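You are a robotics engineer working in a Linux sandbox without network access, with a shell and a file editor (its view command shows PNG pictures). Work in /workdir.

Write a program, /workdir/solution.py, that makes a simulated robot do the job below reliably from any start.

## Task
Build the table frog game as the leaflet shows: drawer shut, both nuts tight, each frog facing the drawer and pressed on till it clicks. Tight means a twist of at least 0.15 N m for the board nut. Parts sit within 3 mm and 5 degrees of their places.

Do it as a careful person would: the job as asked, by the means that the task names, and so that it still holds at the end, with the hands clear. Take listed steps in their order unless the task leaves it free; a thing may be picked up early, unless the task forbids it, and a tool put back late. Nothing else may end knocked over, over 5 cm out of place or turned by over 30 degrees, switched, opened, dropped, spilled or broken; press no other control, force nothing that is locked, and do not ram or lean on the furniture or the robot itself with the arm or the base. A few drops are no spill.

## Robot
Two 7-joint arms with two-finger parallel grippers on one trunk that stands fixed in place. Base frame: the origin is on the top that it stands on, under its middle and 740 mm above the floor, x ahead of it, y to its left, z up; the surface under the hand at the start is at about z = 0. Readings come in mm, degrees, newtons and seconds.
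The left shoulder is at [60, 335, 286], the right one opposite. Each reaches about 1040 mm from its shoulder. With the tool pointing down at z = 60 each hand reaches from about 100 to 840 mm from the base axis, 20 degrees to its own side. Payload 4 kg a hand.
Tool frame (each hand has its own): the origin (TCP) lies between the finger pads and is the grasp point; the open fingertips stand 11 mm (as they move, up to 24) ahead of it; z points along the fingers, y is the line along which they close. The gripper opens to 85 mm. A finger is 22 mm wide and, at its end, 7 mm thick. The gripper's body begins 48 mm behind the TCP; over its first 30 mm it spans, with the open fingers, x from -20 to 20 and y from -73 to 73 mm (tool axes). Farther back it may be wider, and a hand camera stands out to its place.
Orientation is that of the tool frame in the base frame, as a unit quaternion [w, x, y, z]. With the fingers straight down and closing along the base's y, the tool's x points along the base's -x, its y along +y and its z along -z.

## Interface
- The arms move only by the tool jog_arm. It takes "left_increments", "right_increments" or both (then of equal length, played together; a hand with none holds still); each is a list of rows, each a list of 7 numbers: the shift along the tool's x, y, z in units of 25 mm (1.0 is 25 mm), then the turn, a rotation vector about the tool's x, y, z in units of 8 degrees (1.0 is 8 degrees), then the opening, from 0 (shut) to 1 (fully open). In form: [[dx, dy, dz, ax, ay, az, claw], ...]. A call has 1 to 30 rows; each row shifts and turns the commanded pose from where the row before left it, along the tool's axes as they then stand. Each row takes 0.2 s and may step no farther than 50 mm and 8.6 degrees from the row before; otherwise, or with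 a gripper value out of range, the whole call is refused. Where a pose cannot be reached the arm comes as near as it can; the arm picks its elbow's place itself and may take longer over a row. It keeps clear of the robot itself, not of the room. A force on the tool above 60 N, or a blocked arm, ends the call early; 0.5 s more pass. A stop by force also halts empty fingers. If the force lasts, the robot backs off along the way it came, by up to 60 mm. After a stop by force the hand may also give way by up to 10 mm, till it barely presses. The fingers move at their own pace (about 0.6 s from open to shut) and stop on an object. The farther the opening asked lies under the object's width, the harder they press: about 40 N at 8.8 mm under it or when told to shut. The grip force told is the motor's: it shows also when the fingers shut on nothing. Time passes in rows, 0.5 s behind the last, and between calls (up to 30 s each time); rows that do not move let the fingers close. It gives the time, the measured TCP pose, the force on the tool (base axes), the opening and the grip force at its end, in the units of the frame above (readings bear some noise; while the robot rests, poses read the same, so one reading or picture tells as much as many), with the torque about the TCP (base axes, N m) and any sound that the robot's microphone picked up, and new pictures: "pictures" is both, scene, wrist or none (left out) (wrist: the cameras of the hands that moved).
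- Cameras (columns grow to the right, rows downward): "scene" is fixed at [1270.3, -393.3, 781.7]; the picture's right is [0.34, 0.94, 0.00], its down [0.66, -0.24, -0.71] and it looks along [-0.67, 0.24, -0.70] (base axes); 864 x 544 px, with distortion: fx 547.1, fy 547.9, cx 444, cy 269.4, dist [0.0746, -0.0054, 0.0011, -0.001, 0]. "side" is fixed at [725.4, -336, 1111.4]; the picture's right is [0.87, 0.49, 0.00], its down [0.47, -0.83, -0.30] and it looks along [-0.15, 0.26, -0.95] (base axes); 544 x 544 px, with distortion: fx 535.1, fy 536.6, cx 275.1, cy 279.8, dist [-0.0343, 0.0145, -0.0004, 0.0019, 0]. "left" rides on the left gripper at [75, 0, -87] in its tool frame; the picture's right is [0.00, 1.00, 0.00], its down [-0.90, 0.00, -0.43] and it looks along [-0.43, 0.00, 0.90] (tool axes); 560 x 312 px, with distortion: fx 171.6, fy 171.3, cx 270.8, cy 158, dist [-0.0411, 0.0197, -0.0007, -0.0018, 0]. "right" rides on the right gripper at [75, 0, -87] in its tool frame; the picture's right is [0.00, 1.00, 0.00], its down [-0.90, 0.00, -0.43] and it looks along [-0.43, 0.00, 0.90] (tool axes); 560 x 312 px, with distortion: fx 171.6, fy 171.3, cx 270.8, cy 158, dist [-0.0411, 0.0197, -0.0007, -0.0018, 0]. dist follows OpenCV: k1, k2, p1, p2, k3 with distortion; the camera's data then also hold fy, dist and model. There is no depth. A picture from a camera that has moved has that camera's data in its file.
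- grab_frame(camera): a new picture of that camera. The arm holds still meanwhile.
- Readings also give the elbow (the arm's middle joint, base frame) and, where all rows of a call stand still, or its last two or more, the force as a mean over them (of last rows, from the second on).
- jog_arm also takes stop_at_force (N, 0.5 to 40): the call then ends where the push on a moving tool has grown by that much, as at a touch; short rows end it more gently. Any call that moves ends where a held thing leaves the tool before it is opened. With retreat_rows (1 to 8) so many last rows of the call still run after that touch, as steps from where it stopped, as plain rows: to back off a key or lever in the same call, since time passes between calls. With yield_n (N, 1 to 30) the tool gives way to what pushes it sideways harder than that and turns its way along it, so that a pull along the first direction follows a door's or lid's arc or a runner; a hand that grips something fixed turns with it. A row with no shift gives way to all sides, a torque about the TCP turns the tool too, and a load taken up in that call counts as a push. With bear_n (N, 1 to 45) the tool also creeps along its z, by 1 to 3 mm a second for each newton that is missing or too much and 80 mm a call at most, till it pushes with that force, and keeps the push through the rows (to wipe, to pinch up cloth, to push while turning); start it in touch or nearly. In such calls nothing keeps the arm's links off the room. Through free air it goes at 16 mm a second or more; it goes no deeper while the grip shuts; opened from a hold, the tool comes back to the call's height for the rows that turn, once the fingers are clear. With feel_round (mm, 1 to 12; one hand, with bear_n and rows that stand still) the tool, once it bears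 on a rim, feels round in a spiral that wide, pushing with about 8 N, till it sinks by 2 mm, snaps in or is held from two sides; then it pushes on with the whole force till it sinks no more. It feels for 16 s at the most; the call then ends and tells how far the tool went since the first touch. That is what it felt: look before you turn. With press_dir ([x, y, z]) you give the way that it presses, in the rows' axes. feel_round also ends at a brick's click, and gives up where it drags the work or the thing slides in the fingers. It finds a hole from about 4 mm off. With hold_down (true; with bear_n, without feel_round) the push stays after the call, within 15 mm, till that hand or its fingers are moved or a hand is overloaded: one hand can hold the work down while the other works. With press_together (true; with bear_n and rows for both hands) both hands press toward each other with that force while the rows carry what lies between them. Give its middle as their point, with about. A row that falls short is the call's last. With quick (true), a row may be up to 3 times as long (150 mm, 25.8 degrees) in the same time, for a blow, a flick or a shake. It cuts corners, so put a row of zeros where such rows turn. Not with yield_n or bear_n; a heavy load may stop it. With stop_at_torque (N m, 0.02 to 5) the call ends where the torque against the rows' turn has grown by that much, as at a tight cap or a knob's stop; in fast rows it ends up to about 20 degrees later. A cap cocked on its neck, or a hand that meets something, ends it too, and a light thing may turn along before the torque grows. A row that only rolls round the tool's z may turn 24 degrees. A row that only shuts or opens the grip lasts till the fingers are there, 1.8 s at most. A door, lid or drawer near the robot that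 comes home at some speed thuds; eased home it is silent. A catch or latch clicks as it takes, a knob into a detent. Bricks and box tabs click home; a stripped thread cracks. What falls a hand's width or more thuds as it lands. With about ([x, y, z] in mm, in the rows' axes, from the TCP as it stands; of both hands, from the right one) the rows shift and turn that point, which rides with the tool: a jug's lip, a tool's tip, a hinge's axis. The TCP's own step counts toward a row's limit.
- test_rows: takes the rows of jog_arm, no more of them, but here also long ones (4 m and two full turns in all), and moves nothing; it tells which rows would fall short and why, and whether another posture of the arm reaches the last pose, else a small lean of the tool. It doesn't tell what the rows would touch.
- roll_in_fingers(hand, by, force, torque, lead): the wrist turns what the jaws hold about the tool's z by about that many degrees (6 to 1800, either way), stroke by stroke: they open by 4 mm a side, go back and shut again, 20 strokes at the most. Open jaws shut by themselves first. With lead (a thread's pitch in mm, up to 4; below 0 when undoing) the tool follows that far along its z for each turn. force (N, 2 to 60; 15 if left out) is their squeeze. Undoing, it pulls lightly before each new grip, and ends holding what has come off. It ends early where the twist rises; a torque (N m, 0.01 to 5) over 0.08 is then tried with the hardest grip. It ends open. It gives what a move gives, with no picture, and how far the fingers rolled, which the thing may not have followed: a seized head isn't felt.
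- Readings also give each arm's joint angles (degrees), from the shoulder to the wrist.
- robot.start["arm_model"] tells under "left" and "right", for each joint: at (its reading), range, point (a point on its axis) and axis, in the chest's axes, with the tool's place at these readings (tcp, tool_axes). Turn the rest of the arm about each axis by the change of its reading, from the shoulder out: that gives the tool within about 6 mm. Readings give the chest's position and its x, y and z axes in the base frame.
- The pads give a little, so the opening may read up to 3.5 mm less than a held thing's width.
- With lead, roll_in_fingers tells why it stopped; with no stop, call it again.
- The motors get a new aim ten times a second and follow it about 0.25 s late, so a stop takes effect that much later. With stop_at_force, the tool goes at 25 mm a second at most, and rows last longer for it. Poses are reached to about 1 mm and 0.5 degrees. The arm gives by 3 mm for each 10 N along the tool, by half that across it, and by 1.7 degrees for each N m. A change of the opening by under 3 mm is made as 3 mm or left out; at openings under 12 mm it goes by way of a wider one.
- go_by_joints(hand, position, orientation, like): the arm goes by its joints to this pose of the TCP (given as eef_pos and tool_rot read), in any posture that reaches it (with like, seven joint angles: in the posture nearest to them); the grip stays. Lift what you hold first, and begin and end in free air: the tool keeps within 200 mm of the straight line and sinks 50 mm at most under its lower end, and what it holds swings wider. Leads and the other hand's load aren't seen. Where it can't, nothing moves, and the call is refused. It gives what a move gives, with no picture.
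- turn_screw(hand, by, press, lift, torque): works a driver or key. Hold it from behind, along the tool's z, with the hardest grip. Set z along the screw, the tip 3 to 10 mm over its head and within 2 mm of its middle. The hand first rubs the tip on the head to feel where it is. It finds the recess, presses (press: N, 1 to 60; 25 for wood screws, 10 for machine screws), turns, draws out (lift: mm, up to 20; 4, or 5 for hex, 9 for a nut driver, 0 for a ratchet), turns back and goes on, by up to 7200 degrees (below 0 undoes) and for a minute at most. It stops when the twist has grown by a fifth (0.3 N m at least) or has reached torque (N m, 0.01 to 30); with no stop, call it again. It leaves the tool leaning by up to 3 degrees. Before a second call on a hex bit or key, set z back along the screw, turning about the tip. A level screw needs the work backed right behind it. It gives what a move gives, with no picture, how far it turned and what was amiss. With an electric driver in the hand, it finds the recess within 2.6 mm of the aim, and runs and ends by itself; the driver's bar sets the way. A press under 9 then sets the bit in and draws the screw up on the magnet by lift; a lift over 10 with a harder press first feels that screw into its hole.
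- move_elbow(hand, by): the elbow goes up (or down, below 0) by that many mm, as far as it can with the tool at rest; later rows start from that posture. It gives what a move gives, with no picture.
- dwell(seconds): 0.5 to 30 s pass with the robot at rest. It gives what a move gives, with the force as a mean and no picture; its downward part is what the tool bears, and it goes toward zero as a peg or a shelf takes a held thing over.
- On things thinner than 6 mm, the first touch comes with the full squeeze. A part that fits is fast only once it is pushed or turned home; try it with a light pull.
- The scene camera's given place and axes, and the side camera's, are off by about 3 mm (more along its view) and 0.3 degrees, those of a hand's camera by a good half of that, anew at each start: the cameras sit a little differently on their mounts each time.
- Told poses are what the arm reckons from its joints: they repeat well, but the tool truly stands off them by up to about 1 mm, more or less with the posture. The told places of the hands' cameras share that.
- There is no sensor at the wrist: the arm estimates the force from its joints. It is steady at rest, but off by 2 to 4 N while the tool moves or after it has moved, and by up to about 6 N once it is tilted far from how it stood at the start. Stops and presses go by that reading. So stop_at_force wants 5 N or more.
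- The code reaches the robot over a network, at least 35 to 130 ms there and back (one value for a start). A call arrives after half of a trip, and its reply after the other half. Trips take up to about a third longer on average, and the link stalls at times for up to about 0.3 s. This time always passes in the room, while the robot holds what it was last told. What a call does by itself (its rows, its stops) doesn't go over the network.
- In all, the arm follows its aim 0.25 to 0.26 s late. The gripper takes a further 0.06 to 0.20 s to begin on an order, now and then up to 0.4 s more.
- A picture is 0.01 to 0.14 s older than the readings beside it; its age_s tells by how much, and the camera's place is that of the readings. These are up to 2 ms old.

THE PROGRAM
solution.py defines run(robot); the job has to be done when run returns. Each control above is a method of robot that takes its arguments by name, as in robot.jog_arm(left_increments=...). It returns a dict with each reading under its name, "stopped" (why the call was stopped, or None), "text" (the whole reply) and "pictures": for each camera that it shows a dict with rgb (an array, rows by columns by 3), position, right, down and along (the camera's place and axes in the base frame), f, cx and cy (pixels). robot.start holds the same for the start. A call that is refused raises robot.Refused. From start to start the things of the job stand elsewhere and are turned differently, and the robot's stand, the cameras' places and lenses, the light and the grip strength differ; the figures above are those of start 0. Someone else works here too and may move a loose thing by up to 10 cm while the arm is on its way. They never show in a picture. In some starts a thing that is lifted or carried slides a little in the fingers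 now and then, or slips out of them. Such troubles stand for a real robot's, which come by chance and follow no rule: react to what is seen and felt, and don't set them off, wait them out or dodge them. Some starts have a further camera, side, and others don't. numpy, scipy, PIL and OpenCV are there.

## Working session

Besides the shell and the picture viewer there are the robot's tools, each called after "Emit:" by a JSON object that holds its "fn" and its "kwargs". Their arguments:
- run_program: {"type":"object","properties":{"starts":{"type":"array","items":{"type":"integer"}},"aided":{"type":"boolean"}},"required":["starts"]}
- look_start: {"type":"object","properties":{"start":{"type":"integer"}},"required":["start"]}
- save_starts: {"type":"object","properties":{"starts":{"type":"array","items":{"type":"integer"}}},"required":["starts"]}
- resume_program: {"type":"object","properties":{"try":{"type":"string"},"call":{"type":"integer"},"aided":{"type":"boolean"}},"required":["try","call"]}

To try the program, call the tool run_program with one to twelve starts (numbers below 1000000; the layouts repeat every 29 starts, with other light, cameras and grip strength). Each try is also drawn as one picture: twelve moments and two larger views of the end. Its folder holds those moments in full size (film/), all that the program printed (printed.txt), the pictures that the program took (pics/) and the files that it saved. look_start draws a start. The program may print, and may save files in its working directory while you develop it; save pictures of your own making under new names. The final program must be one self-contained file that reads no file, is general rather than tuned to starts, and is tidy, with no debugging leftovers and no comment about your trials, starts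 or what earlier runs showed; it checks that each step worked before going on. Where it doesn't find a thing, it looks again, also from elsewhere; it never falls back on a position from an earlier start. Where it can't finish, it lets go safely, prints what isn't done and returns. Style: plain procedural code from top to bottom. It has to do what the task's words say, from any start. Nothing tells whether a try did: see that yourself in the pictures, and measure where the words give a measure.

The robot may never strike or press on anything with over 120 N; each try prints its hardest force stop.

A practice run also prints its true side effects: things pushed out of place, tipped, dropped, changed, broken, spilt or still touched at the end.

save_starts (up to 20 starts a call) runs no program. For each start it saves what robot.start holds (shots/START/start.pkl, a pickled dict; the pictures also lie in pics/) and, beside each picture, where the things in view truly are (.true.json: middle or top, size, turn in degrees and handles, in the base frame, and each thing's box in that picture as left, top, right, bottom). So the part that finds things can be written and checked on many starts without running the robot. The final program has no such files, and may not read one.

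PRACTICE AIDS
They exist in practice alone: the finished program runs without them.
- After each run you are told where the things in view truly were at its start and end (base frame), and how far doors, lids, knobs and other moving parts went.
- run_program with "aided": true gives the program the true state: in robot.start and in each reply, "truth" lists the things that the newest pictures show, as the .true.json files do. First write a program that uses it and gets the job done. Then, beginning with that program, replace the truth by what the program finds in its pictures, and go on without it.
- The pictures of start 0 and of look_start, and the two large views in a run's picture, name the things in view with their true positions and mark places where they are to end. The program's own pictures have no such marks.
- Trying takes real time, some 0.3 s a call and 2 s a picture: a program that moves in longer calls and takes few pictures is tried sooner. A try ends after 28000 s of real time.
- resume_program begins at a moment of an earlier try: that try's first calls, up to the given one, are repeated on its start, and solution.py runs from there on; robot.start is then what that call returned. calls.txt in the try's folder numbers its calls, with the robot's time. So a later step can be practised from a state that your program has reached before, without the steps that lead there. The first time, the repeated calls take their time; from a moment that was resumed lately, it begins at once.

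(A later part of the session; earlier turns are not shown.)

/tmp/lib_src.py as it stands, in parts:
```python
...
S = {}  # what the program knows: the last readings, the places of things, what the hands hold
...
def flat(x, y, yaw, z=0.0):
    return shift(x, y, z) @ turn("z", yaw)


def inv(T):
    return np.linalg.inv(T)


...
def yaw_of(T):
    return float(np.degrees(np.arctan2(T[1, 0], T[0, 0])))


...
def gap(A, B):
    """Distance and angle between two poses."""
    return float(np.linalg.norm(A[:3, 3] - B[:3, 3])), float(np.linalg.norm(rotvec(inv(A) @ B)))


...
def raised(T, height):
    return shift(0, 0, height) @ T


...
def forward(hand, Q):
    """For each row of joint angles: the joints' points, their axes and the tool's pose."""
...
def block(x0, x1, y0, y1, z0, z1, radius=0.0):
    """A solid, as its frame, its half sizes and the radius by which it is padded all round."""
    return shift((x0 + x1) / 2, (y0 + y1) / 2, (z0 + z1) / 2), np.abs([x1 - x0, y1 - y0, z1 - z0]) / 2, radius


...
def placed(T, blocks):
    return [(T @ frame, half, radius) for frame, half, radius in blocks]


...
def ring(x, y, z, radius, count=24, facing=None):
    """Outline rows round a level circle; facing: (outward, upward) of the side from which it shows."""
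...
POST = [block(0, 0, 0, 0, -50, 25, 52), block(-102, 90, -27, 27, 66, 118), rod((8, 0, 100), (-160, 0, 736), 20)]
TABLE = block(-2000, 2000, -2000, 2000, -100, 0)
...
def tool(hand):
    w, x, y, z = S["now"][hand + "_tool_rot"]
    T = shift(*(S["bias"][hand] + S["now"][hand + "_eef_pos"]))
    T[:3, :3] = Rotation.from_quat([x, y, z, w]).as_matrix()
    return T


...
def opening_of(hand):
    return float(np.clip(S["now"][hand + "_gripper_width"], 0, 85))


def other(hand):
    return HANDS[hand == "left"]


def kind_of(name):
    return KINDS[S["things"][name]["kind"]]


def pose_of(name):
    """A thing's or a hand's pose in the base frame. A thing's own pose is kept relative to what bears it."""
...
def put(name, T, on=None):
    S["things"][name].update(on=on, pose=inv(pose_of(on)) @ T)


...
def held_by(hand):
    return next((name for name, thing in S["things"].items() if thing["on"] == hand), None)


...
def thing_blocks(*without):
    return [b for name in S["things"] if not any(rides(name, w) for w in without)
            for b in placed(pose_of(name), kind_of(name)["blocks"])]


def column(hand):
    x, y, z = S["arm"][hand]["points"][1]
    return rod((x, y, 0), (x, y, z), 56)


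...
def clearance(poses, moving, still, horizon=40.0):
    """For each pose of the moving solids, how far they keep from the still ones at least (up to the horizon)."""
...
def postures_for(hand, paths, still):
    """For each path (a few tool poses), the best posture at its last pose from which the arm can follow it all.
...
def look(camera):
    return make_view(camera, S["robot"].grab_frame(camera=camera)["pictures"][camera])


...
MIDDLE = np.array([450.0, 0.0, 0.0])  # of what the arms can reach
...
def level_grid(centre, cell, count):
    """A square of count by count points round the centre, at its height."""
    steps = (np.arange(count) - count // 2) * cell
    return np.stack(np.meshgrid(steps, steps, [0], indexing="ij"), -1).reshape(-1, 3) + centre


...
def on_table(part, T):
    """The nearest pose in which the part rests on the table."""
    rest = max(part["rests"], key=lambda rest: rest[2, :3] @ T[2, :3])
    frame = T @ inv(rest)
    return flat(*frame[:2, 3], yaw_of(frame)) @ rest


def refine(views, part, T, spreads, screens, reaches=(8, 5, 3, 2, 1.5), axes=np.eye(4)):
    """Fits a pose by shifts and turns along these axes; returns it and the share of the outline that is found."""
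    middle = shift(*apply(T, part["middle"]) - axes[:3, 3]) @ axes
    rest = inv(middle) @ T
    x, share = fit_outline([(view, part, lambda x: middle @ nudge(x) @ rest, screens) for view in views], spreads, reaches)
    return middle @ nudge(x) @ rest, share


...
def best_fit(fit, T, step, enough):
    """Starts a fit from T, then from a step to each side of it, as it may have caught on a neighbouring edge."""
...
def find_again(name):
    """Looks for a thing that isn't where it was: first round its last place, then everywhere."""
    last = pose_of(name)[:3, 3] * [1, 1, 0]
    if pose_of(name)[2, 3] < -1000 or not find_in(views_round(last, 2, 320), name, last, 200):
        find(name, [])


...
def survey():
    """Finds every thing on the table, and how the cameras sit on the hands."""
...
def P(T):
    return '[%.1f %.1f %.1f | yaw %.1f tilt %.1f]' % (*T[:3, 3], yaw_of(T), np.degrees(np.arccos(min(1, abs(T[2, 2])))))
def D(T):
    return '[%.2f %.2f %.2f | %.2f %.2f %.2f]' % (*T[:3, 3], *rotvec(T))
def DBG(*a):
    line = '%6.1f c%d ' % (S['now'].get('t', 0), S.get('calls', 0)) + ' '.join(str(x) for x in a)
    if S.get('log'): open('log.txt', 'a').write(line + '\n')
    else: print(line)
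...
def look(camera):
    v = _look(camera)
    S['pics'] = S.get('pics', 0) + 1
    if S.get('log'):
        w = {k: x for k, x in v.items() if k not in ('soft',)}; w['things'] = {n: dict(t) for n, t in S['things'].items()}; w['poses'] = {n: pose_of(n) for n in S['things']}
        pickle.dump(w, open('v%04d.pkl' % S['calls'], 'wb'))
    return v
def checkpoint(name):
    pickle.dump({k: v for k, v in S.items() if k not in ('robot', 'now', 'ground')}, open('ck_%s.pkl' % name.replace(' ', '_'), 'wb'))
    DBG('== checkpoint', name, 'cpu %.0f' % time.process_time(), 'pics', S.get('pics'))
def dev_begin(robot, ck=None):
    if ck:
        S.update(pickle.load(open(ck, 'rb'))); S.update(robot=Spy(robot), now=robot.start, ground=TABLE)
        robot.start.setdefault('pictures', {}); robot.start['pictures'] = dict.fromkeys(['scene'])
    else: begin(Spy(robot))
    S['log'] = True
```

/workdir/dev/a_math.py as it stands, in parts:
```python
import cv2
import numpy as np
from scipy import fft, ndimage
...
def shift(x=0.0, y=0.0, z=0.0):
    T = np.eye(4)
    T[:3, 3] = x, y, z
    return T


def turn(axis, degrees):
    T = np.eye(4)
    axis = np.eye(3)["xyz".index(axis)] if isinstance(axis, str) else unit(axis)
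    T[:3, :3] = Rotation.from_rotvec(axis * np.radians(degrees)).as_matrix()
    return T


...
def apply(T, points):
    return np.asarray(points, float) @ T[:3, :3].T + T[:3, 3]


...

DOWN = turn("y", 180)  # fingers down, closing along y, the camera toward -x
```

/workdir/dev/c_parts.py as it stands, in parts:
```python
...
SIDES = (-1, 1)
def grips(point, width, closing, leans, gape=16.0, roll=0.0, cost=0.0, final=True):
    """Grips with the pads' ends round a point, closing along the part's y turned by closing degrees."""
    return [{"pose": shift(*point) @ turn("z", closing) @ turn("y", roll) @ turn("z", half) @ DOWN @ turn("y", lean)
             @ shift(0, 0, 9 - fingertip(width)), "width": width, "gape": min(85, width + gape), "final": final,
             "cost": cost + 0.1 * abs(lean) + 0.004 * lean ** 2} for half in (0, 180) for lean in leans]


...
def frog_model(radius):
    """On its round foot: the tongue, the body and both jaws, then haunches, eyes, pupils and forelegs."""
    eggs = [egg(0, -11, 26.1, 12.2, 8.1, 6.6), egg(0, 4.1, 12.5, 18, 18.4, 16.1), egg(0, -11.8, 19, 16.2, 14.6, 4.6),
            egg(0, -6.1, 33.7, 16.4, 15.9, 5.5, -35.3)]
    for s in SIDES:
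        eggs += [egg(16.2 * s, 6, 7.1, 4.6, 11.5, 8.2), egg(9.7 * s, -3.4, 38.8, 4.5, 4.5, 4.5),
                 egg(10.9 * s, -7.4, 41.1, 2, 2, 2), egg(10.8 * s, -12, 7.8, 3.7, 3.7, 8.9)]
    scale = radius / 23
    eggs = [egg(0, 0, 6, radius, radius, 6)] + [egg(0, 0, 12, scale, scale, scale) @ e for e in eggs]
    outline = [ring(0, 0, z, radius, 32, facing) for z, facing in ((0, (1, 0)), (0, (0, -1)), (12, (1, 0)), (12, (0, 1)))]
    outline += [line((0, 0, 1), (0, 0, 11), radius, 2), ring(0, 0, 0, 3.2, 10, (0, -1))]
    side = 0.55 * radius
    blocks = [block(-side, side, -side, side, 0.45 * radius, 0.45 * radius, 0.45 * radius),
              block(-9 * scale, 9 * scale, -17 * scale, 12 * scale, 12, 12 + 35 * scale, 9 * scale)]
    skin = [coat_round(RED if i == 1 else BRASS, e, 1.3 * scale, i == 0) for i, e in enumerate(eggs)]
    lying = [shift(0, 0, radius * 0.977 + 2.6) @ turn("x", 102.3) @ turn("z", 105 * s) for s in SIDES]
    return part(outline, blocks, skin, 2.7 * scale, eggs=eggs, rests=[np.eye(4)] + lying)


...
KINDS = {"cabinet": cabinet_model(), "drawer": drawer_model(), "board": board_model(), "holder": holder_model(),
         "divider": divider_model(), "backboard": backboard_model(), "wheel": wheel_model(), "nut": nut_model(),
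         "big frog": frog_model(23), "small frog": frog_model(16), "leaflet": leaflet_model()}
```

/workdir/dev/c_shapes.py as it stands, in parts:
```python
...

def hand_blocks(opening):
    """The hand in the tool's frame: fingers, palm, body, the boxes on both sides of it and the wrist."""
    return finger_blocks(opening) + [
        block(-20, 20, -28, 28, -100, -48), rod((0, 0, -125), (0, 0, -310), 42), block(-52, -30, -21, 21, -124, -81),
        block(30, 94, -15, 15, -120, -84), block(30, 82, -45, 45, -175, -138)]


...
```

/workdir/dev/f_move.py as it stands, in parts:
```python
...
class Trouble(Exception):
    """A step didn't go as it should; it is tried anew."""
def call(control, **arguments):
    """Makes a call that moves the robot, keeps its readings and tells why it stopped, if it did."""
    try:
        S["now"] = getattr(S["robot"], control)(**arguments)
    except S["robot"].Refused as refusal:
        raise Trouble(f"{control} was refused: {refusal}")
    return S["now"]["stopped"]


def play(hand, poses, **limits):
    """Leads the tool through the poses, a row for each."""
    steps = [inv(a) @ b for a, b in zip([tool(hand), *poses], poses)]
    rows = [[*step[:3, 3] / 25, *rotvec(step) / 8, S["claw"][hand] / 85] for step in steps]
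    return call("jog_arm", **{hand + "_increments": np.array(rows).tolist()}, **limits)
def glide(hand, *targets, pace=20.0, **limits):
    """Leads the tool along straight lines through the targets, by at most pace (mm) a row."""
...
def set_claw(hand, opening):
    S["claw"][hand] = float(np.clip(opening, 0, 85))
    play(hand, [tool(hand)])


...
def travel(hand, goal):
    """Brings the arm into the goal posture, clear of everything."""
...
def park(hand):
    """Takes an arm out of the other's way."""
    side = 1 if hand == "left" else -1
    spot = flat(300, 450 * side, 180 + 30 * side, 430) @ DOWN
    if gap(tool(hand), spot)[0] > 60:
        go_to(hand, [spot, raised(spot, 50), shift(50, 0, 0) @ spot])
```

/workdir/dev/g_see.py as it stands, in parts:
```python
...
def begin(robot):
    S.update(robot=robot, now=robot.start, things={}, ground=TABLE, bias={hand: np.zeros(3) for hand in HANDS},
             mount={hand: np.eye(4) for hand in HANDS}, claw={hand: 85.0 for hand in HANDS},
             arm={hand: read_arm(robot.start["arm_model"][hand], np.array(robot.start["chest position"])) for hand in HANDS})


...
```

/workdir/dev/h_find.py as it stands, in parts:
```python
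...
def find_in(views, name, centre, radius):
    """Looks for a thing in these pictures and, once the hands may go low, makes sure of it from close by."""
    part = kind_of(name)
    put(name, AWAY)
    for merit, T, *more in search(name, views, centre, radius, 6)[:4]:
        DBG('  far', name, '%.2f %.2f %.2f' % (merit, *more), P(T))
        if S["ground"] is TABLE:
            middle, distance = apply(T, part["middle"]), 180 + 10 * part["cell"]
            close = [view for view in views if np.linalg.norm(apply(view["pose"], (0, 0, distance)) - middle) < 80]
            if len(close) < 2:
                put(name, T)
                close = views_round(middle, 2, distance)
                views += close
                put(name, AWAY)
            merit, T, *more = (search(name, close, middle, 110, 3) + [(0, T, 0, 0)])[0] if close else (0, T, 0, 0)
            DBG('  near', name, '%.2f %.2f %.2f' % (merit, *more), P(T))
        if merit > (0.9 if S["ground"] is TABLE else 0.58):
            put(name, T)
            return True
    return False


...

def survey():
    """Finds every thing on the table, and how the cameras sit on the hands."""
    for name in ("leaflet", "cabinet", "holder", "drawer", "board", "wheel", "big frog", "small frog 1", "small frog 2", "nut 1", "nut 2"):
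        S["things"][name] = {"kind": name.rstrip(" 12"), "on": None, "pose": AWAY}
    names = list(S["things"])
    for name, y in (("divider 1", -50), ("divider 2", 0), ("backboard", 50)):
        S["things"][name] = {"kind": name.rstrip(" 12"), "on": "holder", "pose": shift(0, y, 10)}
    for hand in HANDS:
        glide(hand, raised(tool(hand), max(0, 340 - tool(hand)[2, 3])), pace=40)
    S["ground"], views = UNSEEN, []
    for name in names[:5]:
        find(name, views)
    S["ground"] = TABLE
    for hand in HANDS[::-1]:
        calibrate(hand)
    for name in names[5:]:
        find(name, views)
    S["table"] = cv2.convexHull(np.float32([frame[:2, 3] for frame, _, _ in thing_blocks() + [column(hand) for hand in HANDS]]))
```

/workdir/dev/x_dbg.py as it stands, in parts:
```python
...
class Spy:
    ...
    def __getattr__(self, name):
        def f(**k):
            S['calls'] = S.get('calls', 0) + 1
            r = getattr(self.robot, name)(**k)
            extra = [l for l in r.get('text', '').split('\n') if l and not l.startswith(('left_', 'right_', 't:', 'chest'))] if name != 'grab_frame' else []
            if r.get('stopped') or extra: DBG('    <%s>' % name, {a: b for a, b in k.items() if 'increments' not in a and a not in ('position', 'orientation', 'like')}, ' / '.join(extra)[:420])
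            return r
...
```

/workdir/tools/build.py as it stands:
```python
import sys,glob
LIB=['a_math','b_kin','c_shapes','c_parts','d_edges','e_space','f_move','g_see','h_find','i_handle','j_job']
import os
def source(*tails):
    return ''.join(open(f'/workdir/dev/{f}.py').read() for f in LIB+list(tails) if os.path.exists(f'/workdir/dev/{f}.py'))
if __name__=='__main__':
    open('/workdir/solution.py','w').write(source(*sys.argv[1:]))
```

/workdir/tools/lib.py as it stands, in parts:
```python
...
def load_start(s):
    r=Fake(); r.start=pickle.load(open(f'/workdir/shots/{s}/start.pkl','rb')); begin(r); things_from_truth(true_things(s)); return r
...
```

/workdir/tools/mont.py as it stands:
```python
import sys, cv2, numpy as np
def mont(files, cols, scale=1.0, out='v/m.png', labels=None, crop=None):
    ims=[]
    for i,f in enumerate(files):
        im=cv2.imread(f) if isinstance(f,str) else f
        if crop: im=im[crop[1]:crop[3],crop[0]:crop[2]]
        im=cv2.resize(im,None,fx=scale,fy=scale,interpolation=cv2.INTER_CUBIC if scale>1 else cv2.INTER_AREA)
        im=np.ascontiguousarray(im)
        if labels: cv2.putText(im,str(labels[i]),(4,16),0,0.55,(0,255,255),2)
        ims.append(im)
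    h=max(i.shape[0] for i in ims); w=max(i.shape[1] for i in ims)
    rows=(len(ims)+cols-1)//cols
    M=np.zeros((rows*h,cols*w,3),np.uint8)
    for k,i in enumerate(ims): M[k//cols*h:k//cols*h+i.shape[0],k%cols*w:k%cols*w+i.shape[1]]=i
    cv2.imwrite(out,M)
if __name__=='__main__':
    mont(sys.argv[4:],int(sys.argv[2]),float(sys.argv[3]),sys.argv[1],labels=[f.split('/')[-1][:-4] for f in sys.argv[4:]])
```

```bash
cd /workdir; sed -i 's/merit > (0.9 if S/merit > (0.82 if S/' dev/h_find.py
python3 - <<'E'
p='dev/a_math.py'; s=open(p).read()
s=s.replace('import cv2\n','from functools import lru_cache\n\nimport cv2\n',1)
s=s.replace('''DOWN = turn''','''def backed(T, distance):
    return T @ shift(0, 0, -distance)


DOWN = turn''')
open(p,'w').write(s)
p='dev/c_shapes.py'; s=open(p).read()
s=s.replace('def hand_blocks(opening):','@lru_cache(64)\ndef hand_blocks(opening):')
open(p,'w').write(s)
p='dev/c_parts.py'; s=open(p).read()
s=s.replace('''    return part(outline, blocks, skin, 2.7 * scale, eggs=eggs, rests=[np.eye(4)] + lying)''',
'''    held = [grip for closing in (90, 75, 105) for grip in grips((0, 0, 11.5), 2 * radius, closing, (0,), 9, cost=abs(closing - 90) / 3)]
    held += grips((0, 0, 14), 2 * radius, 90, (-15, 15, -28, 28), 9, cost=5)
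    for s in SIDES:
        across = turn("z", -15 * s)
        for half, roll in ((0, 44), (1, 58), (0, 51), (1, 51)):
            way = grips(apply(across, (2 * s, 0, 15.8)), 2 * radius, -15 * s, (0,), 20, roll * s, final=False)
            held.append(way[half ^ (s < 0)])
        held += [grip for roll in (80, 102, 124) for grip in grips(apply(across, (3 * s, 0, 8)), 2 * radius, -15 * s, (0,), 16, roll * s, final=False)]
    return part(outline, blocks, skin, 2.7 * scale, eggs=eggs, rests=[np.eye(4)] + lying, grips=held)''')
open(p,'w').write(s)
p='dev/g_see.py'; s=open(p).read()
s=s.replace('things={}, ground=TABLE,','things={}, failures={}, ground=TABLE,')
open(p,'w').write(s)
E
cat > /tmp/t13.py <<'E'
exec(open('/workdir/tools/lib.py').read())
for k in ('big frog','small frog'):
    part=KINDS[k]; print(k,[r[2,:3].round(2) for r in part['rests']])
    for g in part['grips']:
        b=hand_blocks(g['gape']); o=[]
        for r in part['rests']:
            T=r@g['pose']; o.append('%5.1f/%5.1f t%3.0f'%(clearance(T,hand_blocks(g['width'])[:10],[TABLE])[0],clearance(T,b[10:],[TABLE])[0],np.degrees(np.arccos(-T[2,2]))*np.sign(T[2,0]+1e-6)))
        print(g['final'],' | '.join(o))
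E
python3 /tmp/t13.py
```

```text
big frog [array([0., 0., 1.]), array([-0.94, -0.25, -0.21]), array([ 0.94, -0.25, -0.21])]
True   2.5/ 40.0 t  0 | -62.7/-88.2 t102 | -62.7/-88.2 t102
True   2.5/ 40.0 t  0 | -62.7/-88.2 t-102 | -62.7/-88.2 t-102
True   2.5/ 40.0 t  0 | -58.4/-88.2 t102 | -63.0/-88.2 t102
True   2.5/ 40.0 t  0 | -58.4/-95.5 t-102 | -63.0/-88.2 t102
True   2.5/ 40.0 t  0 | -63.0/-88.2 t102 | -58.4/-88.2 t102
True   2.5/ 40.0 t  0 | -63.0/-88.2 t102 | -58.4/-95.5 t-102
True   2.5/ 40.0 t-15 | -57.2/-65.2 t 98 | -57.2/-65.2 t 98
True   2.5/ 40.0 t 15 | -67.9/-107.5 t106 | -67.9/-107.5 t106
True   0.9/ 40.0 t-28 | -51.1/-42.3 t 94 | -51.1/-42.3 t 94
True   0.9/ 40.0 t 28 | -70.6/-119.0 t108 | -70.6/-119.0 t108
True   2.5/ 40.0 t-15 | -67.9/-107.5 t-106 | -67.9/-107.5 t-106
True   2.5/ 40.0 t 15 | -57.2/-71.3 t-98 | -57.2/-71.3 t-98
True   0.9/ 40.0 t-28 | -70.6/-119.0 t-108 | -70.6/-119.0 t-108
True   0.9/ 40.0 t 28 | -51.1/-59.9 t-94 | -51.1/-59.9 t-94
False   1.7/ 40.0 t 44 |   9.6/ -5.4 t-58 | -74.9/-86.5 t138
False   1.7/-12.6 t-58 |   9.5/ 40.0 t 44 | -71.1/-88.5 t-146
False   1.6/ 34.4 t 51 |   9.4/ 10.8 t-51 | -72.0/-90.3 t142
False   1.6/  3.7 t-51 |   9.4/ 40.0 t 51 | -72.0/-90.3 t-142
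False  -5.1/-67.8 t-80 |  13.8/ 40.0 t 22 | -71.1/-82.8 t150
False  -5.1/-26.9 t 80 |  13.8/ 40.0 t-22 | -71.1/-82.8 t-150
False -30.0/-101.1 t-102 |  17.2/ 40.0 t  0 | -73.3/-88.9 t142
False -30.0/-101.1 t102 |  17.2/ 40.0 t -0 | -73.3/-88.9 t-142
False -59.7/-72.9 t-124 |  13.9/ 40.0 t-22 | -71.6/-91.1 t126
False -59.7/-72.9 t124 |  13.9/ 40.0 t 22 | -71.6/-82.6 t-126
False   1.7/ 40.0 t 44 | -74.9/-86.5 t138 |   9.6/ -5.4 t-58
False   1.7/-12.6 t-58 | -71.1/-88.5 t-146 |   9.5/ 40.0 t 44
False   1.6/ 34.4 t 51 | -72.0/-90.3 t142 |   9.4/ 10.8 t-51
False   1.6/  3.7 t-51 | -72.0/-90.3 t-142 |   9.4/ 40.0 t 51
False  -5.1/-26.9 t 80 | -71.1/-82.8 t-150 |  13.8/ 40.0 t-22
False  -5.1/-67.8 t-80 | -71.1/-82.8 t150 |  13.8/ 40.0 t 22
False -30.0/-101.1 t102 | -73.3/-88.9 t-142 |  17.2/ 40.0 t -0
False -30.0/-101.1 t-102 | -73.3/-88.9 t142 |  17.2/ 40.0 t  0
False -59.7/-72.9 t124 | -71.6/-82.6 t-126 |  13.9/ 40.0 t 22
False -59.7/-72.9 t-124 | -71.6/-91.1 t126 |  13.9/ 40.0 t-22
small frog [array([0., 0., 1.]), array([-0.94, -0.25, -0.21]), array([ 0.94, -0.25, -0.21])]
True   2.5/ 40.0 t  0 | -67.9/-95.4 t102 | -67.9/-95.4 t102
True   2.5/ 40.0 t  0 | -67.9/-95.4 t-102 | -67.9/-95.4 t-102
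True   2.5/ 40.0 t  0 | -63.7/-95.4 t102 | -68.1/-95.4 t102
True   2.5/ 40.0 t  0 | -63.7/-102.7 t-102 | -68.1/-95.4 t102
True   2.5/ 40.0 t  0 | -68.1/-95.4 t102 | -63.7/-95.4 t102
True   2.5/ 40.0 t  0 | -68.1/-95.4 t102 | -63.7/-102.7 t-102
True   2.5/ 40.0 t-15 | -62.5/-72.3 t 98 | -62.5/-72.3 t 98
True   2.5/ 40.0 t 15 | -72.2/-114.8 t106 | -72.2/-114.8 t106
True   0.9/ 40.0 t-28 | -56.6/-49.3 t 94 | -56.6/-49.3 t 94
True   0.9/ 40.0 t 28 | -70.2/-114.4 t108 | -70.2/-114.4 t108
True   2.5/ 40.0 t-15 | -72.2/-114.8 t-106 | -72.2/-114.8 t-106
True   2.5/ 40.0 t 15 | -62.5/-78.4 t-98 | -62.5/-78.4 t-98
True   0.9/ 40.0 t-28 | -70.2/-114.4 t-108 | -70.2/-114.4 t-108
True   0.9/ 40.0 t 28 | -56.6/-66.9 t-94 | -56.6/-66.9 t-94
False   1.7/ 40.0 t 44 |   2.7/-11.4 t-58 | -73.7/-89.7 t138
False   1.7/-11.7 t-58 |   2.7/ 40.0 t 44 | -79.3/-80.2 t-146
False   1.6/ 35.5 t 51 |   2.6/  5.1 t-51 | -77.1/-84.7 t142
False   1.6/  4.8 t-51 |   2.6/ 36.0 t 51 | -77.1/-84.7 t-142
False  -5.1/-67.5 t-80 |   7.0/ 40.0 t 22 | -78.5/-74.5 t150
False  -5.1/-26.6 t 80 |   7.0/ 40.0 t-22 | -78.5/-74.5 t-150
False -30.3/-101.5 t-102 |  10.4/ 40.0 t  0 | -75.8/-86.3 t142
False -30.3/-101.5 t102 |  10.4/ 40.0 t -0 | -75.8/-86.3 t-142
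False -60.7/-72.6 t-124 |   7.0/ 40.0 t-22 | -76.6/-98.9 t126
False -60.7/-73.1 t124 |   7.0/ 40.0 t 22 | -76.6/-79.4 t-126
False   1.7/ 40.0 t 44 | -73.7/-89.7 t138 |   2.7/-11.4 t-58
False   1.7/-11.7 t-58 | -79.3/-80.2 t-146 |   2.7/ 40.0 t 44
False   1.6/ 35.5 t 51 | -77.1/-84.7 t142 |   2.6/  5.1 t-51
False   1.6/  4.8 t-51 | -77.1/-84.7 t-142 |   2.6/ 36.0 t 51
False  -5.1/-26.6 t 80 | -78.5/-74.5 t-150 |   7.0/ 40.0 t-22
False  -5.1/-67.5 t-80 | -78.5/-74.5 t150 |   7.0/ 40.0 t 22
False -30.3/-101.5 t102 | -75.8/-86.3 t-142 |  10.4/ 40.0 t -0
False -30.3/-101.5 t-102 | -75.8/-86.3 t142 |  10.4/ 40.0 t  0
False -60.7/-73.1 t124 | -76.6/-79.4 t-126 |   7.0/ 40.0 t 22
False -60.7/-72.6 t-124 | -76.6/-98.9 t126 |   7.0/ 40.0 t-22
```

```bash
cd /workdir; python3 - <<'E'
p='dev/c_parts.py'; s=open(p).read()
a=s.index('''        across = turn("z", -15 * s)'''); b=s.index('''    return part(outline, blocks, skin, 2.7''')
s=s[:a]+'''        for out, z, roll in ((2, 15.8, 45), (2, 15.8, 57), (3, 8, 80), (3, 8, 102), (3, 8, 124)):
            held += grips(apply(turn("z", -15 * s), (out * s, 0, z)), 2 * radius, -15 * s, (0,), 18, roll * s, final=False)
'''+s[b:]
open(p,'w').write(s)
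p='dev/f_move.py'; s=open(p).read()
s=s.replace('''        raise Trouble(f"{control} was refused: {refusal}")
''','''        raise Trouble(f"{control} was refused: {refusal}")
    for hand in HANDS:
        name = held_by(hand)
        if name and opening_of(hand) < 0.3 * S["things"][name]["grip"]["width"]:
            put(name, pose_of(name))
            S["things"][name]["lost"] = True
            raise Trouble(f"the {name} slipped out of the fingers")
''')
open(p,'w').write(s)
E
cat > dev/i_handle.py <<'E'


# ---------------------------------------------------------------- choosing a hand and a grip

def options_for(name):
    """Each grip of a thing with each hand; those that went wrong before cost more."""
    return [{**grip, "hand": hand, "key": (name, hand, i), "cost": grip["cost"] + S["failures"].get((name, hand, i), 0)}
            for hand in HANDS for i, grip in enumerate(kind_of(name)["grips"])]


def off_table(poses, option):
    """Whether the hand keeps off the table at each of these tool poses."""
    blocks = hand_blocks(option["width"])
    return (clearance(poses, blocks[:10], [TABLE]) > 0.5) & (clearance(poses, blocks[10:], [TABLE]) > 8)


def workable(name, options, track, stage):
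    """The options with which a thing can be led along a track of its poses, and be let go at the end; the best first.

    Each gets, under the stage's name, the posture to begin in: "take" goes the way backward, "put" forward."""
    found = []
    for hand in HANDS:
        still = thing_blocks(name, *HANDS) + POST + [column(other(hand))]
        mine = [option for option in options if option["hand"] == hand and off_table(track[-1] @ option["pose"], option)[0]]
        paths = np.array([[T @ o["pose"] for T in track] + [backed(track[-1] @ o["pose"], d) for d in (20, 45, 70)] for o in mine])
        rooms = np.array([clearance(path, hand_blocks(o["gape"]), still + [column(hand)]).min() for o, path in zip(mine, paths)])
        free = np.flatnonzero(rooms > 0.5)
        if len(free):
            Q, costs = postures_for(hand, paths[free] if stage == "take" else paths[free, ::-1], still + [TABLE])
            found += [{**mine[i], stage: q, "cost": mine[i]["cost"] + cost + 3 * max(0, 8 - rooms[i])}
                      for i, q, cost in zip(free, Q, costs) if np.isfinite(cost)]
    return sorted(found, key=lambda option: option["cost"])


def downward(T):
    return [raised(T, 70), raised(T, 25), T]


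def table_spots(inset):
    """Points on the part of the table that is known: among the things and the arms' feet."""
    grid = level_grid(MIDDLE, 25, 60)[:, :2]
    return grid[[cv2.pointPolygonTest(S["table"], point.tolist(), True) > inset for point in grid]]


def awkwardness(spots):
    """Grows where an arm has to stretch for a spot, or to fold."""
    far = np.linalg.norm(np.reshape(spots, (-1, 1, 2)) - [S["arm"][hand]["points"][1, :2] for hand in HANDS], axis=2)
    return 0.1 * np.maximum(0, far.max(1) - 560) + 0.2 * np.maximum(0, 330 - far.min(1))


def free_poses(name, rest, reserved):
    """Poses in which a thing could rest on the table, clear of everything, the roomy and handy ones first."""
    part, random = kind_of(name), np.random.default_rng(len(S["failures"]))
    skin = apply(rest, part["skin"][:, :3])
    (x0, y0, _), (x1, y1, _) = skin.min(0), skin.max(0)
    spots = np.repeat(table_spots(min(x1 - x0, y1 - y0) / 2), 3, 0)
    frames = np.array([flat(x, y, random.uniform(0, 360)) @ shift(-(x0 + x1) / 2, -(y0 + y1) / 2) for x, y in spots])
    still = thing_blocks(name, *HANDS) + POST + [column(hand) for hand in HANDS]
    room = clearance(frames, [block(x0, x1, y0, y1, 0, 150)], still + list(reserved), 90.0)
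    cost = awkwardness(spots) - 0.4 * room + 0.01 * np.linalg.norm(spots - pose_of(name)[:2, 3], axis=1) + random.uniform(0, 12, len(spots))
    return [frames[i] @ rest for i in np.argsort(cost) if room[i] > 12]


def plan_stopover(name, taking, wanted, reserved):
    """A grip, and a pose on the table from which one of the wanted grips can be had, or from which it can be stood up."""
    part = kind_of(name)
    lying = max(part["rests"], key=lambda rest: rest[2, :3] @ pose_of(name)[2, :3])
    standing = [option for option in options_for(name) if off_table(np.array([np.eye(4), lying]) @ option["pose"], option).all()]
    for rest, later in ((np.eye(4), wanted), (lying, standing)):
        first = [option for option in taking if off_table(rest @ option["pose"], option)[0]][:8]
        plans = []
        for T in free_poses(name, rest, reserved)[:80] if first and later else []:
            putting = workable(name, first, downward(T), "put")
            again = putting and workable(name, later[:10], downward(T)[1:], "take")
            if again:
                plans.append((putting[0]["cost"] + again[0]["cost"] + len(plans), putting[0], T))
            if len(plans) == 8:
                break
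        if plans:
            return min(plans, key=lambda plan: plan[0])
    return np.inf, None, None


# ---------------------------------------------------------------- taking and putting

def root_of(name):
    on = S["things"][name]["on"]
    return name if on is None or on in HANDS else root_of(on)


def locate(view, name):
    """Corrects the pose of a thing on the table, or of one on it, by a picture; tells whether it was there."""
    root, part = root_of(name), kind_of(name)
    within = inv(pose_of(root)) @ pose_of(name)
    T = on_table(kind_of(root), pose_of(root)) @ within
    rocking = 0.2 if T[2, 2] > 0.9 else 2.5
    spreads = [3, 3, 0.8, rocking, rocking, 3 if part["symmetry"] > 10 else 0.01]
    screens = [b for n in S["things"] if n != name for b in placed(pose_of(n), kind_of(n)["blocks"])]
    T, share = best_fit(lambda T: refine([view], part, T, spreads, screens, (4, 3, 2, 1.5)), T, 4, 0.6)
    DBG('  locate', name, '%.2f' % share, D(inv(pose_of(name)) @ T))
    if share > 0.5:
        put(root, T @ inv(within))
    return share > 0.5


def see_held(view, hand):
    """Corrects, by a picture, how a thing sits in the fingers."""
    name = held_by(hand)
    part = kind_of(name)
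    spreads = [2.5, 0.6, 2.5, 1.5, 3, 1.5 if part["symmetry"] > 10 else 0.01]
    fit = lambda T: refine([view], part, T, spreads, thing_blocks(name), (8, 5, 3, 2, 1.5), tool(hand))
    T, share = best_fit(fit, pose_of(name), 4, 0.6)
    DBG('  held', name, '%.2f' % share, D(S["things"][name]["grip"]["pose"] @ inv(inv(T) @ tool(hand))))
    if share > 0.45:
        put(name, T, hand)
    return share > 0.45


def let_go(hand):
    """Opens the fingers and draws the hand back; what it held stays on the table unless it is told otherwise."""
    name = held_by(hand)
    put(name, pose_of(name))
    set_claw(hand, S["things"][name]["grip"]["gape"])
    glide(hand, backed(tool(hand), 70), pace=15)


def pick(name, option):
    """Takes a thing with this hand and grip, and lifts it."""
    hand = option["hand"]
    S["failures"][option["key"]] = S["failures"].get(option["key"], 0) + 15
    DBG('pick', name, option["key"], '%.0f' % option["cost"], P(pose_of(name)), P(pose_of(name) @ option["pose"]))
    park(other(hand))
    set_claw(hand, option["gape"])
    travel(hand, option["take"])
    planned = pose_of(name)
    if not locate(look(hand), name) or gap(planned, pose_of(name))[0] > 15:
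        S["things"][root_of(name)]["lost"] = True
        raise Trouble(f"the {name} isn't where it was")
    grasp = pose_of(name) @ option["pose"]
    glide(hand, backed(grasp, 60), backed(grasp, 30), pace=12)
    glide(hand, grasp, pace=5, stop_at_force=10)
    arrived = gap(tool(hand), grasp)[0] < 3
    if arrived:
        set_claw(hand, 0)
    DBG('  grasp', D(inv(grasp) @ tool(hand)), 'opening', opening_of(hand), 'of', option["width"], S["now"][hand + "_ft_force"])
    if not arrived or abs(opening_of(hand) - option["width"] + 1) > 4.5:
        set_claw(hand, option["gape"])
        glide(hand, backed(tool(hand), 70), pace=15)
        raise Trouble(f"the fingers didn't get hold of the {name}")
    S["things"][name].update(on=hand, pose=inv(option["pose"]), grip=option)
    glide(hand, raised(tool(hand), 25), pace=6)
    glide(hand, backed(tool(hand), 45), pace=12)
    S["failures"][option["key"]] -= 15
    see_held(look(hand), hand)


def holding(name, T):
    """The tool pose that brings a held thing into this pose."""
    return T @ inv(S["things"][name]["pose"])


def set_down(hand, T):
    """Lowers the held thing onto the table."""
    name = held_by(hand)
    see_held(look(hand), hand)
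    glide(hand, holding(name, raised(T, 60)), holding(name, raised(T, 20)), pace=12)
    glide(hand, holding(name, raised(T, -2)), pace=4, stop_at_force=7)
    DBG('  set down', name, D(inv(T) @ pose_of(name)), S["now"][hand + "_ft_force"])
    if pose_of(name)[2, 3] - T[2, 3] > 7:
        glide(hand, raised(tool(hand), 60), pace=12)
        raise Trouble(f"something is in the way under the {name}")
    let_go(hand)
    put(name, on_table(kind_of(name), pose_of(name)))
    S["things"][name]["lost"] = not locate(look(hand), name)


def carry(name, option):
    """Takes a thing, unless the hand has it already, and brings it to the start of the option's track."""
    if not held_by(option["hand"]):
        pick(name, option)
    travel(option["hand"], option["put"])


def takings(name, options):
    """Of these options, the ones by which a thing can be taken now; or the one by which it is held."""
    thing = S["things"][name]
    if thing["on"] in HANDS:
        return [{**thing["grip"], "pose": inv(thing["pose"]), "cost": 0}]
    return workable(name, options, downward(pose_of(name))[1:], "take")


def move_aside(name, wanted, reserved=()):
    _, option, T = plan_stopover(name, takings(name, options_for(name)), wanted, reserved)
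    if option is None:
        raise Trouble(f"there is no way to move the {name} to a free spot")
    DBG('stopover', name, P(T))
    carry(name, option)
    set_down(option["hand"], T)


def fetch(name, track):
    """Brings a thing to the start of a track, in a grip that can lead it along that; returns the hand."""
    for _ in range(4):
        if S["things"][root_of(name)].pop("lost", False):
            find_again(root_of(name))
        ending = workable(name, [option for option in options_for(name) if option["final"]], track, "put")
        direct = workable(name, [option for option in takings(name, ending) if option["final"]], track, "put")
        DBG('fetch', name, len(ending), len(direct), ['%.0f' % o["cost"] for o in direct[:3]])
        if direct:
            carry(name, direct[0])
            return direct[0]["hand"]
        if not ending:
            break
        move_aside(name, ending)
    raise Trouble(f"no grip leads the {name} to its place")


def aim(hand, base, goal):
    """Brings the held thing into a pose given in another thing's frame, by pictures that show them both."""
    name = held_by(hand)
    for _ in range(3):
        view = look(hand)
        if not see_held(view, hand):
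            DBG('  held not seen')
        if not locate(view, base):
            S["things"]["cabinet"]["lost"] = True
            raise Trouble(f"the {base} isn't where it was")
        far, angle = gap(pose_of(name), pose_of(base) @ goal)
        DBG('  aim', D(inv(pose_of(base) @ goal) @ pose_of(name)))
        glide(hand, holding(name, pose_of(base) @ goal), pace=8, **({"stop_at_force": 12} if far < 30 else {}))
        if far < 3 and angle < 1.5:
            return


def left_to_go(name, home, way):
    return float((home[:3, 3] - pose_of(name)[:3, 3]) @ way)
E
cat > dev/j_job.py <<'E'


# ---------------------------------------------------------------- the job

CORRIDOR = block(-98, 98, -240, -75, 0, 150)  # what the drawer needs before the cabinet
DRAWER = shift(0, -25, 12)  # the places of the parts in the cabinet's frame
BOARD = shift(0, -12.5, 62)


def drawer_track(cabinet):
    return [cabinet @ shift(0, -out, up) @ DRAWER for out, up in ((140, 70), (140, 1), (90, 1), (50, 1))]


def plan_workplace():
    """A pose for the cabinet with room before it for the drawer, and the loose things that are in the way there."""
    now = on_table(KINDS["cabinet"], pose_of("cabinet"))
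    poses = np.array([now] + [flat(x, y, yaw) for x, y in table_spots(90) for yaw in range(0, 360, 15)])
    cost = awkwardness(poses[:, :2, 3]) + 0.01 * np.linalg.norm(poses[:, :2, 3] - now[:2, 3], axis=1) + 25
    cost[0] -= 25
    room = [block(-95, 95, -75, 75, 0, 150), CORRIDOR]
    loose = [name for name, thing in S["things"].items() if thing["kind"] in ("board", "wheel", "nut", "big frog", "small frog")]
    fixed = clearance(poses, room, thing_blocks("cabinet", *loose) + POST + [column(hand) for hand in HANDS], 60.0)
    cost += np.where(fixed > 8, 0.3 * (60 - fixed), np.inf)
    keep = np.flatnonzero(np.isfinite(cost))
    in_way = np.array([clearance(poses[keep], room, placed(pose_of(name), kind_of(name)["blocks"])) < 8 for name in loose])
    cost = cost[keep] + np.array([50 if name == "board" else 25 for name in loose]) @ in_way
    taking = takings("cabinet", options_for("cabinet"))
    things = S["things"]
    for i in np.argsort(cost)[:40]:
        T, blocking = poses[keep[i]], [name for name, hit in zip(loose, in_way[:, i]) if hit]
        S["things"] = {name: dict(thing) for name, thing in things.items() if name not in blocking}
        movable = keep[i] == 0 or workable("cabinet", taking, downward(T), "put")
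        put("cabinet", T)
        usable = movable and workable("drawer", [o for o in options_for("drawer") if o["final"]], drawer_track(T), "put")
        S["things"] = things
        if usable:
            DBG('workplace', P(T), 'stay' if keep[i] == 0 else 'move', blocking, '%.0f' % cost[i])
            return T, blocking, keep[i] > 0
    raise Trouble("there is no room to work on the cabinet")


def place_cabinet():
    for _ in range(6):
        T, blocking, move = plan_workplace()
        if blocking:
            wanted = [option for option in options_for(blocking[0]) if option["final"]]
            move_aside(blocking[0], sorted(wanted, key=lambda o: o["cost"]), placed(T, [block(-95, 95, -75, 75, 0, 150), CORRIDOR]))
        elif move:
            set_down(fetch("cabinet", downward(T)), T)
        else:
            return
    raise Trouble("the cabinet didn't get to a place with room")


def fit_drawer():
    hand = fetch("drawer", drawer_track(pose_of("cabinet")))
    aim(hand, "cabinet", shift(0, -140, 30) @ DRAWER)
    aim(hand, "cabinet", shift(0, -133, 2) @ DRAWER)
    glide(hand, holding("drawer", pose_of("cabinet") @ shift(0, -50, 2) @ DRAWER), pace=5, stop_at_force=8)
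    DBG('  slid', D(inv(pose_of("cabinet") @ DRAWER) @ pose_of("drawer")), S["now"][hand + "_ft_force"])
    let_go(hand)
    look(hand)
E
cat > dev/t3.py <<'E'
def run(robot):
    dev_begin(robot)
    try:
        survey(); checkpoint('survey')
        place_cabinet(); checkpoint('cabinet')
        fit_drawer(); checkpoint('drawer')
    except Trouble as t: print('TROUBLE', t); DBG('TROUBLE', t)
E
cat > /tmp/t14.py <<'E'
exec(open('/workdir/tools/lib.py').read())
for s in map(int,sys.argv[1:]):
    load_start(s); S['failures']={}
    for n,t in S['things'].items():
        if t['kind']=='board': t['pose']=t['pose']
        if 'frog' in n and t['true']['tilt']>30: t['pose']=t['pose']@shift(0,0,0)@shift(*-apply(KINDS[t['kind']]['rests'][1],KINDS[t['kind']]['middle'])*[1,1,0])@KINDS[t['kind']]['rests'][1]
        if n=='drawer': t['pose']=t['pose']
    S["table"] = cv2.convexHull(np.float32([frame[:2, 3] for frame, _, _ in thing_blocks() + [column(hand) for hand in HANDS]]))
    t=time.time()
    try:
        T,bl,mv=plan_workplace()
        for b in bl: S['things'].pop(b)
        put('cabinet',T)
        ending=workable('drawer',[o for o in options_for('drawer') if o['final']],drawer_track(T),'put')
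        tk=takings('drawer',options_for('drawer')); d=takings('drawer',ending)
        r='direct %.0f'%d[0]['cost'] if d else 'stop %.0f'%plan_stopover('drawer',tk,ending,())[0]
        print('   ',s,'%.1fs'%(time.time()-t),len(ending),len(tk),r)
    except Trouble as e: print(s,e)
E
python3 /tmp/t14.py $(seq 0 28) | paste - - | cut -c10-
```

```text
 workplace [425.0 -75.0 0.0 | yaw 165.0 tilt 0.0] move ['small frog 1'] 58	    0 1.9s 24 14 stop 60
 workplace [450.0 -50.0 0.0 | yaw 45.0 tilt 0.0] move [] 25	    1 1.2s 12 8 stop inf
 workplace [425.0 0.0 0.0 | yaw 0.0 tilt 0.0] move ['small frog 1'] 51	    2 1.7s 22 18 stop 60
 workplace [550.0 -150.0 0.0 | yaw 15.0 tilt 0.0] move [] 50	    3 1.5s 12 8 stop 81
 workplace [350.0 -125.0 0.0 | yaw 15.0 tilt 0.0] move [] 27	    4 1.2s 10 12 stop 72
 workplace [500.0 0.0 0.0 | yaw 105.0 tilt 0.0] move [] 30	    5 1.7s 9 17 stop 101
 workplace [425.0 -100.0 0.0 | yaw 165.0 tilt 0.0] move [] 36	    6 1.2s 24 53 direct 22
 workplace [400.0 -75.0 0.0 | yaw 15.0 tilt 0.0] move ['wheel', 'small frog 1'] 76	    7 1.1s 18 20 stop 90
 workplace [475.0 75.0 0.0 | yaw 90.0 tilt 0.0] move [] 41	    8 1.7s 14 30 stop 77
 workplace [189.0 -89.0 0.0 | yaw 96.0 tilt 0.0] stay ['small frog 2'] 49	    9 0.9s 22 82 direct 25
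 workplace [450.0 25.0 0.0 | yaw 15.0 tilt 0.0] move [] 38	    10 1.4s 22 22 stop 63
 workplace [375.0 -100.0 0.0 | yaw 165.0 tilt 0.0] move [] 27	    11 1.8s 24 34 stop 53
 workplace [375.0 -125.0 0.0 | yaw 15.0 tilt 0.0] move ['small frog 2'] 52	    12 0.9s 10 2 stop inf
 workplace [525.0 0.0 0.0 | yaw 0.0 tilt 0.0] move [] 35	    13 1.0s 18 10 stop inf
 workplace [400.0 -125.0 0.0 | yaw 15.0 tilt 0.0] move [] 28	    14 1.6s 10 11 stop 55
 workplace [462.0 -199.0 0.0 | yaw 63.0 tilt 0.0] stay [] 11	    15 1.7s 12 32 stop 69
 workplace [458.0 -9.0 0.0 | yaw 1.0 tilt 0.0] stay ['wheel'] 33	    16 0.8s 20 8 stop inf
 workplace [415.0 -108.0 0.0 | yaw -12.0 tilt 0.0] stay ['wheel'] 37	    17 1.3s 14 14 stop 62
 workplace [425.0 100.0 0.0 | yaw 90.0 tilt 0.0] move [] 32	    18 1.0s 16 23 stop inf
 workplace [425.0 -150.0 0.0 | yaw 15.0 tilt 0.0] move [] 31	    19 1.4s 12 21 stop 63
 workplace [417.0 -17.0 0.0 | yaw 14.0 tilt 0.0] stay [] 0	    20 1.0s 22 10 stop 69
 workplace [400.0 -175.0 0.0 | yaw 0.0 tilt 0.0] move [] 31	    21 1.0s 10 28 stop inf
 workplace [375.0 -100.0 0.0 | yaw 165.0 tilt 0.0] move [] 30	    22 0.9s 24 21 direct 63
 workplace [500.0 -175.0 0.0 | yaw -15.0 tilt 0.0] move [] 37	    23 1.2s 14 6 stop 80
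 workplace [425.0 -100.0 0.0 | yaw 30.0 tilt 0.0] move ['wheel'] 54	    24 1.0s 12 26 stop 110
 workplace [550.0 -200.0 0.0 | yaw 0.0 tilt 0.0] move [] 44	    25 0.8s 12 33 direct 53
 workplace [475.0 25.0 0.0 | yaw 90.0 tilt 0.0] move [] 33	    26 0.9s 13 2 stop 114
 workplace [300.0 -200.0 0.0 | yaw 0.0 tilt 0.0] move [] 42	    27 0.9s 6 54 direct 54
 workplace [575.0 -200.0 0.0 | yaw -30.0 tilt 0.0] move [] 46	    28 1.6s 14 27 stop 53
```

```bash
cd /workdir; python3 - <<'E'
p='dev/i_handle.py'; s=open(p).read()
a=s.index('def table_spots'); b=s.index('def awkwardness')
s=s[:a]+'''def on_known_table(spots, inset):
    """Which spots lie so far inside the part of the table that is known: among the things and the arms' feet."""
    return np.array([cv2.pointPolygonTest(S["table"], spot.tolist(), True) > inset for spot in spots])


def table_poses(inset, step, turns):
    spots = level_grid(MIDDLE, step, 1500 // step)[:, :2]
    return np.array([shift(*spot) for spot in spots[on_known_table(spots, inset)]])[:, None] @ [turn("z", yaw) for yaw in turns]


'''+s[b:]
a=s.index('def free_poses'); b=s.index('def plan_stopover')
s=s[:a]+'''def free_poses(name, rest, reserved):
    """Poses in which a thing could rest on the table, clear of everything, the roomy and handy ones first."""
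    skin = apply(rest, kind_of(name)["skin"][:, :3])
    middle, half = (skin.max(0) + skin.min(0))[:2] / 2, np.ptp(skin, axis=0)[:2] / 2
    frames = table_poses(10 + half.min() / 2, 20, yaw_of(pose_of("cabinet")) + np.arange(0, 360, 45)).reshape(-1, 4, 4)
    still = thing_blocks(name, *HANDS) + POST + [column(hand) for hand in HANDS]
    room = clearance(frames, [block(-half[0], half[0], -half[1], half[1], 0, 150)], still + list(reserved), 80.0)
    cost = awkwardness(frames[:, :2, 3]) - 0.4 * room + 0.01 * np.linalg.norm(frames[:, :2, 3] - pose_of(name)[:2, 3], axis=1)
    cost += np.random.default_rng(sum(S["failures"].values())).uniform(0, 15, len(cost))
    return [frames[i] @ shift(*-middle) @ rest for i in np.argsort(cost) if room[i] > 8]


'''+s[b:]
open(p,'w').write(s)
p='dev/j_job.py'; s=open(p).read()
s=s.replace('''    poses = np.array([now] + [flat(x, y, yaw) for x, y in table_spots(90) for yaw in range(0, 360, 15)])
''','''    poses = np.concatenate([[now], *table_poses(80, 25, range(0, 360, 15))])
''')
s=s.replace('''    cost += np.where(fixed > 8, 0.3 * (60 - fixed), np.inf)
''','''    cost += np.where((fixed > 8) & on_known_table((poses @ shift(0, -170))[:, :2, 3], 50), 0.3 * (60 - fixed), np.inf)
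''')
s=s.replace('block(-98, 98, -240, -75, 0, 150)','block(-100, 100, -255, -75, 0, 150)')
open(p,'w').write(s)
p='dev/h_find.py'; s=open(p).read()
s=s.replace('''    S["table"] = cv2.convexHull(np.float32([frame[:2, 3] for frame, _, _ in thing_blocks() + [column(hand) for hand in HANDS]]))
''','''    S["table"] = known_table()
''')
s=s.replace('''def survey''','''def known_table():
    """The outline round all things and the arms' feet: the table is sure to reach that far."""
    points = [apply(pose_of(name), kind_of(name)["skin"][:, :3]) for name in S["things"]]
    points += [ring(*column(hand)[0][:3, 3], 50)[:, :3] for hand in HANDS]
    return cv2.convexHull(np.float32(np.concatenate(points)[:, :2]))


def survey''')
open(p,'w').write(s)
s=open('/tmp/t14.py').read()
import re
s=re.sub(r'    S\["table"\] = .*','    S["table"]=known_table()',s)
open('/tmp/t14.py','w').write(s)
E
python3 /tmp/t14.py $(seq 0 28) | paste - - | cut -c10-
```

```text
 workplace [425.0 -75.0 0.0 | yaw 165.0 tilt 0.0] move ['small frog 1'] 62	    0 2.0s 24 14 stop 69
 workplace [450.0 -50.0 0.0 | yaw 60.0 tilt 0.0] move [] 30	    1 2.1s 12 8 stop 84
 workplace [400.0 0.0 0.0 | yaw 15.0 tilt 0.0] move ['small frog 1'] 51	    2 1.9s 22 18 stop 64
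 workplace [175.0 -125.0 0.0 | yaw 15.0 tilt 0.0] move [] 62	    3 1.8s 11 8 stop 94
 workplace [453.0 19.0 0.0 | yaw 5.0 tilt 0.0] stay ['wheel'] 28	    4 1.8s 22 12 stop 58
 workplace [500.0 0.0 0.0 | yaw 105.0 tilt 0.0] move [] 31	    5 2.7s 9 17 stop 93
 workplace [425.0 -100.0 0.0 | yaw 165.0 tilt 0.0] move [] 36	    6 1.3s 24 53 direct 22
 workplace [400.0 -50.0 0.0 | yaw 15.0 tilt 0.0] move ['wheel', 'small frog 1'] 77	    7 2.3s 20 20 stop 63
 workplace [475.0 75.0 0.0 | yaw 90.0 tilt 0.0] move [] 41	    8 2.0s 14 30 stop 82
 workplace [189.0 -89.0 0.0 | yaw 96.0 tilt 0.0] stay ['small frog 2'] 49	    9 1.0s 22 82 direct 25
 workplace [450.0 -50.0 0.0 | yaw 30.0 tilt 0.0] move [] 39	    10 1.8s 12 22 stop 64
 workplace [375.0 -100.0 0.0 | yaw 165.0 tilt 0.0] move [] 27	    11 2.0s 24 34 stop 56
 workplace [475.0 -50.0 0.0 | yaw -30.0 tilt 0.0] move ['small frog 2'] 54	    12 1.7s 22 2 stop 108
 workplace [525.0 0.0 0.0 | yaw 0.0 tilt 0.0] move [] 35	    13 1.8s 18 10 stop 65
 workplace [400.0 -100.0 0.0 | yaw 15.0 tilt 0.0] move [] 29	    14 1.0s 14 11 direct 71
 workplace [462.0 -199.0 0.0 | yaw 63.0 tilt 0.0] stay [] 15	    15 1.5s 12 32 stop 65
 workplace [458.0 -9.0 0.0 | yaw 1.0 tilt 0.0] stay ['wheel'] 34	    16 1.7s 20 8 stop 82
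 workplace [525.0 50.0 0.0 | yaw 105.0 tilt 0.0] move [] 46	    17 1.7s 8 14 stop 62
 workplace [425.0 100.0 0.0 | yaw 90.0 tilt 0.0] move [] 32	    18 1.8s 16 23 stop 74
 workplace [475.0 -175.0 0.0 | yaw -45.0 tilt 0.0] move [] 36	    19 3.0s 14 21 stop 76
 workplace [417.0 -17.0 0.0 | yaw 14.0 tilt 0.0] stay [] 0	    20 1.8s 22 10 stop 63
 workplace [300.0 -150.0 0.0 | yaw 45.0 tilt 0.0] move ['big frog'] 57	    21 1.8s 12 28 stop 53
 workplace [375.0 -125.0 0.0 | yaw 165.0 tilt 0.0] move [] 32	    22 1.0s 24 21 direct 62
 workplace [525.0 -200.0 0.0 | yaw -60.0 tilt 0.0] move [] 40	    23 1.9s 18 6 stop 75
 workplace [425.0 -25.0 0.0 | yaw 15.0 tilt 0.0] move ['wheel'] 61	    24 2.7s 20 26 stop 67
 workplace [514.0 54.0 0.0 | yaw -7.0 tilt 0.0] stay ['wheel', 'big frog'] 64	    25 0.9s 22 36 direct 49
 workplace [475.0 25.0 0.0 | yaw 90.0 tilt 0.0] move [] 34	    26 1.5s 13 2 stop 96
 workplace [300.0 -150.0 0.0 | yaw 0.0 tilt 0.0] move ['small frog 1'] 58	    27 1.0s 9 54 direct 55
 workplace [400.0 -275.0 0.0 | yaw 90.0 tilt 0.0] move [] 42	    28 1.8s 14 35 stop 55
```

```bash
cd /workdir; python3 tools/build.py x_dbg t3; sed -i "s/'t:', 'chest'))\]/'t:', 'chest')) and 'joints allow' not in l]/" dev/x_dbg.py; python3 tools/build.py x_dbg t3
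```

```text
(no output)
```

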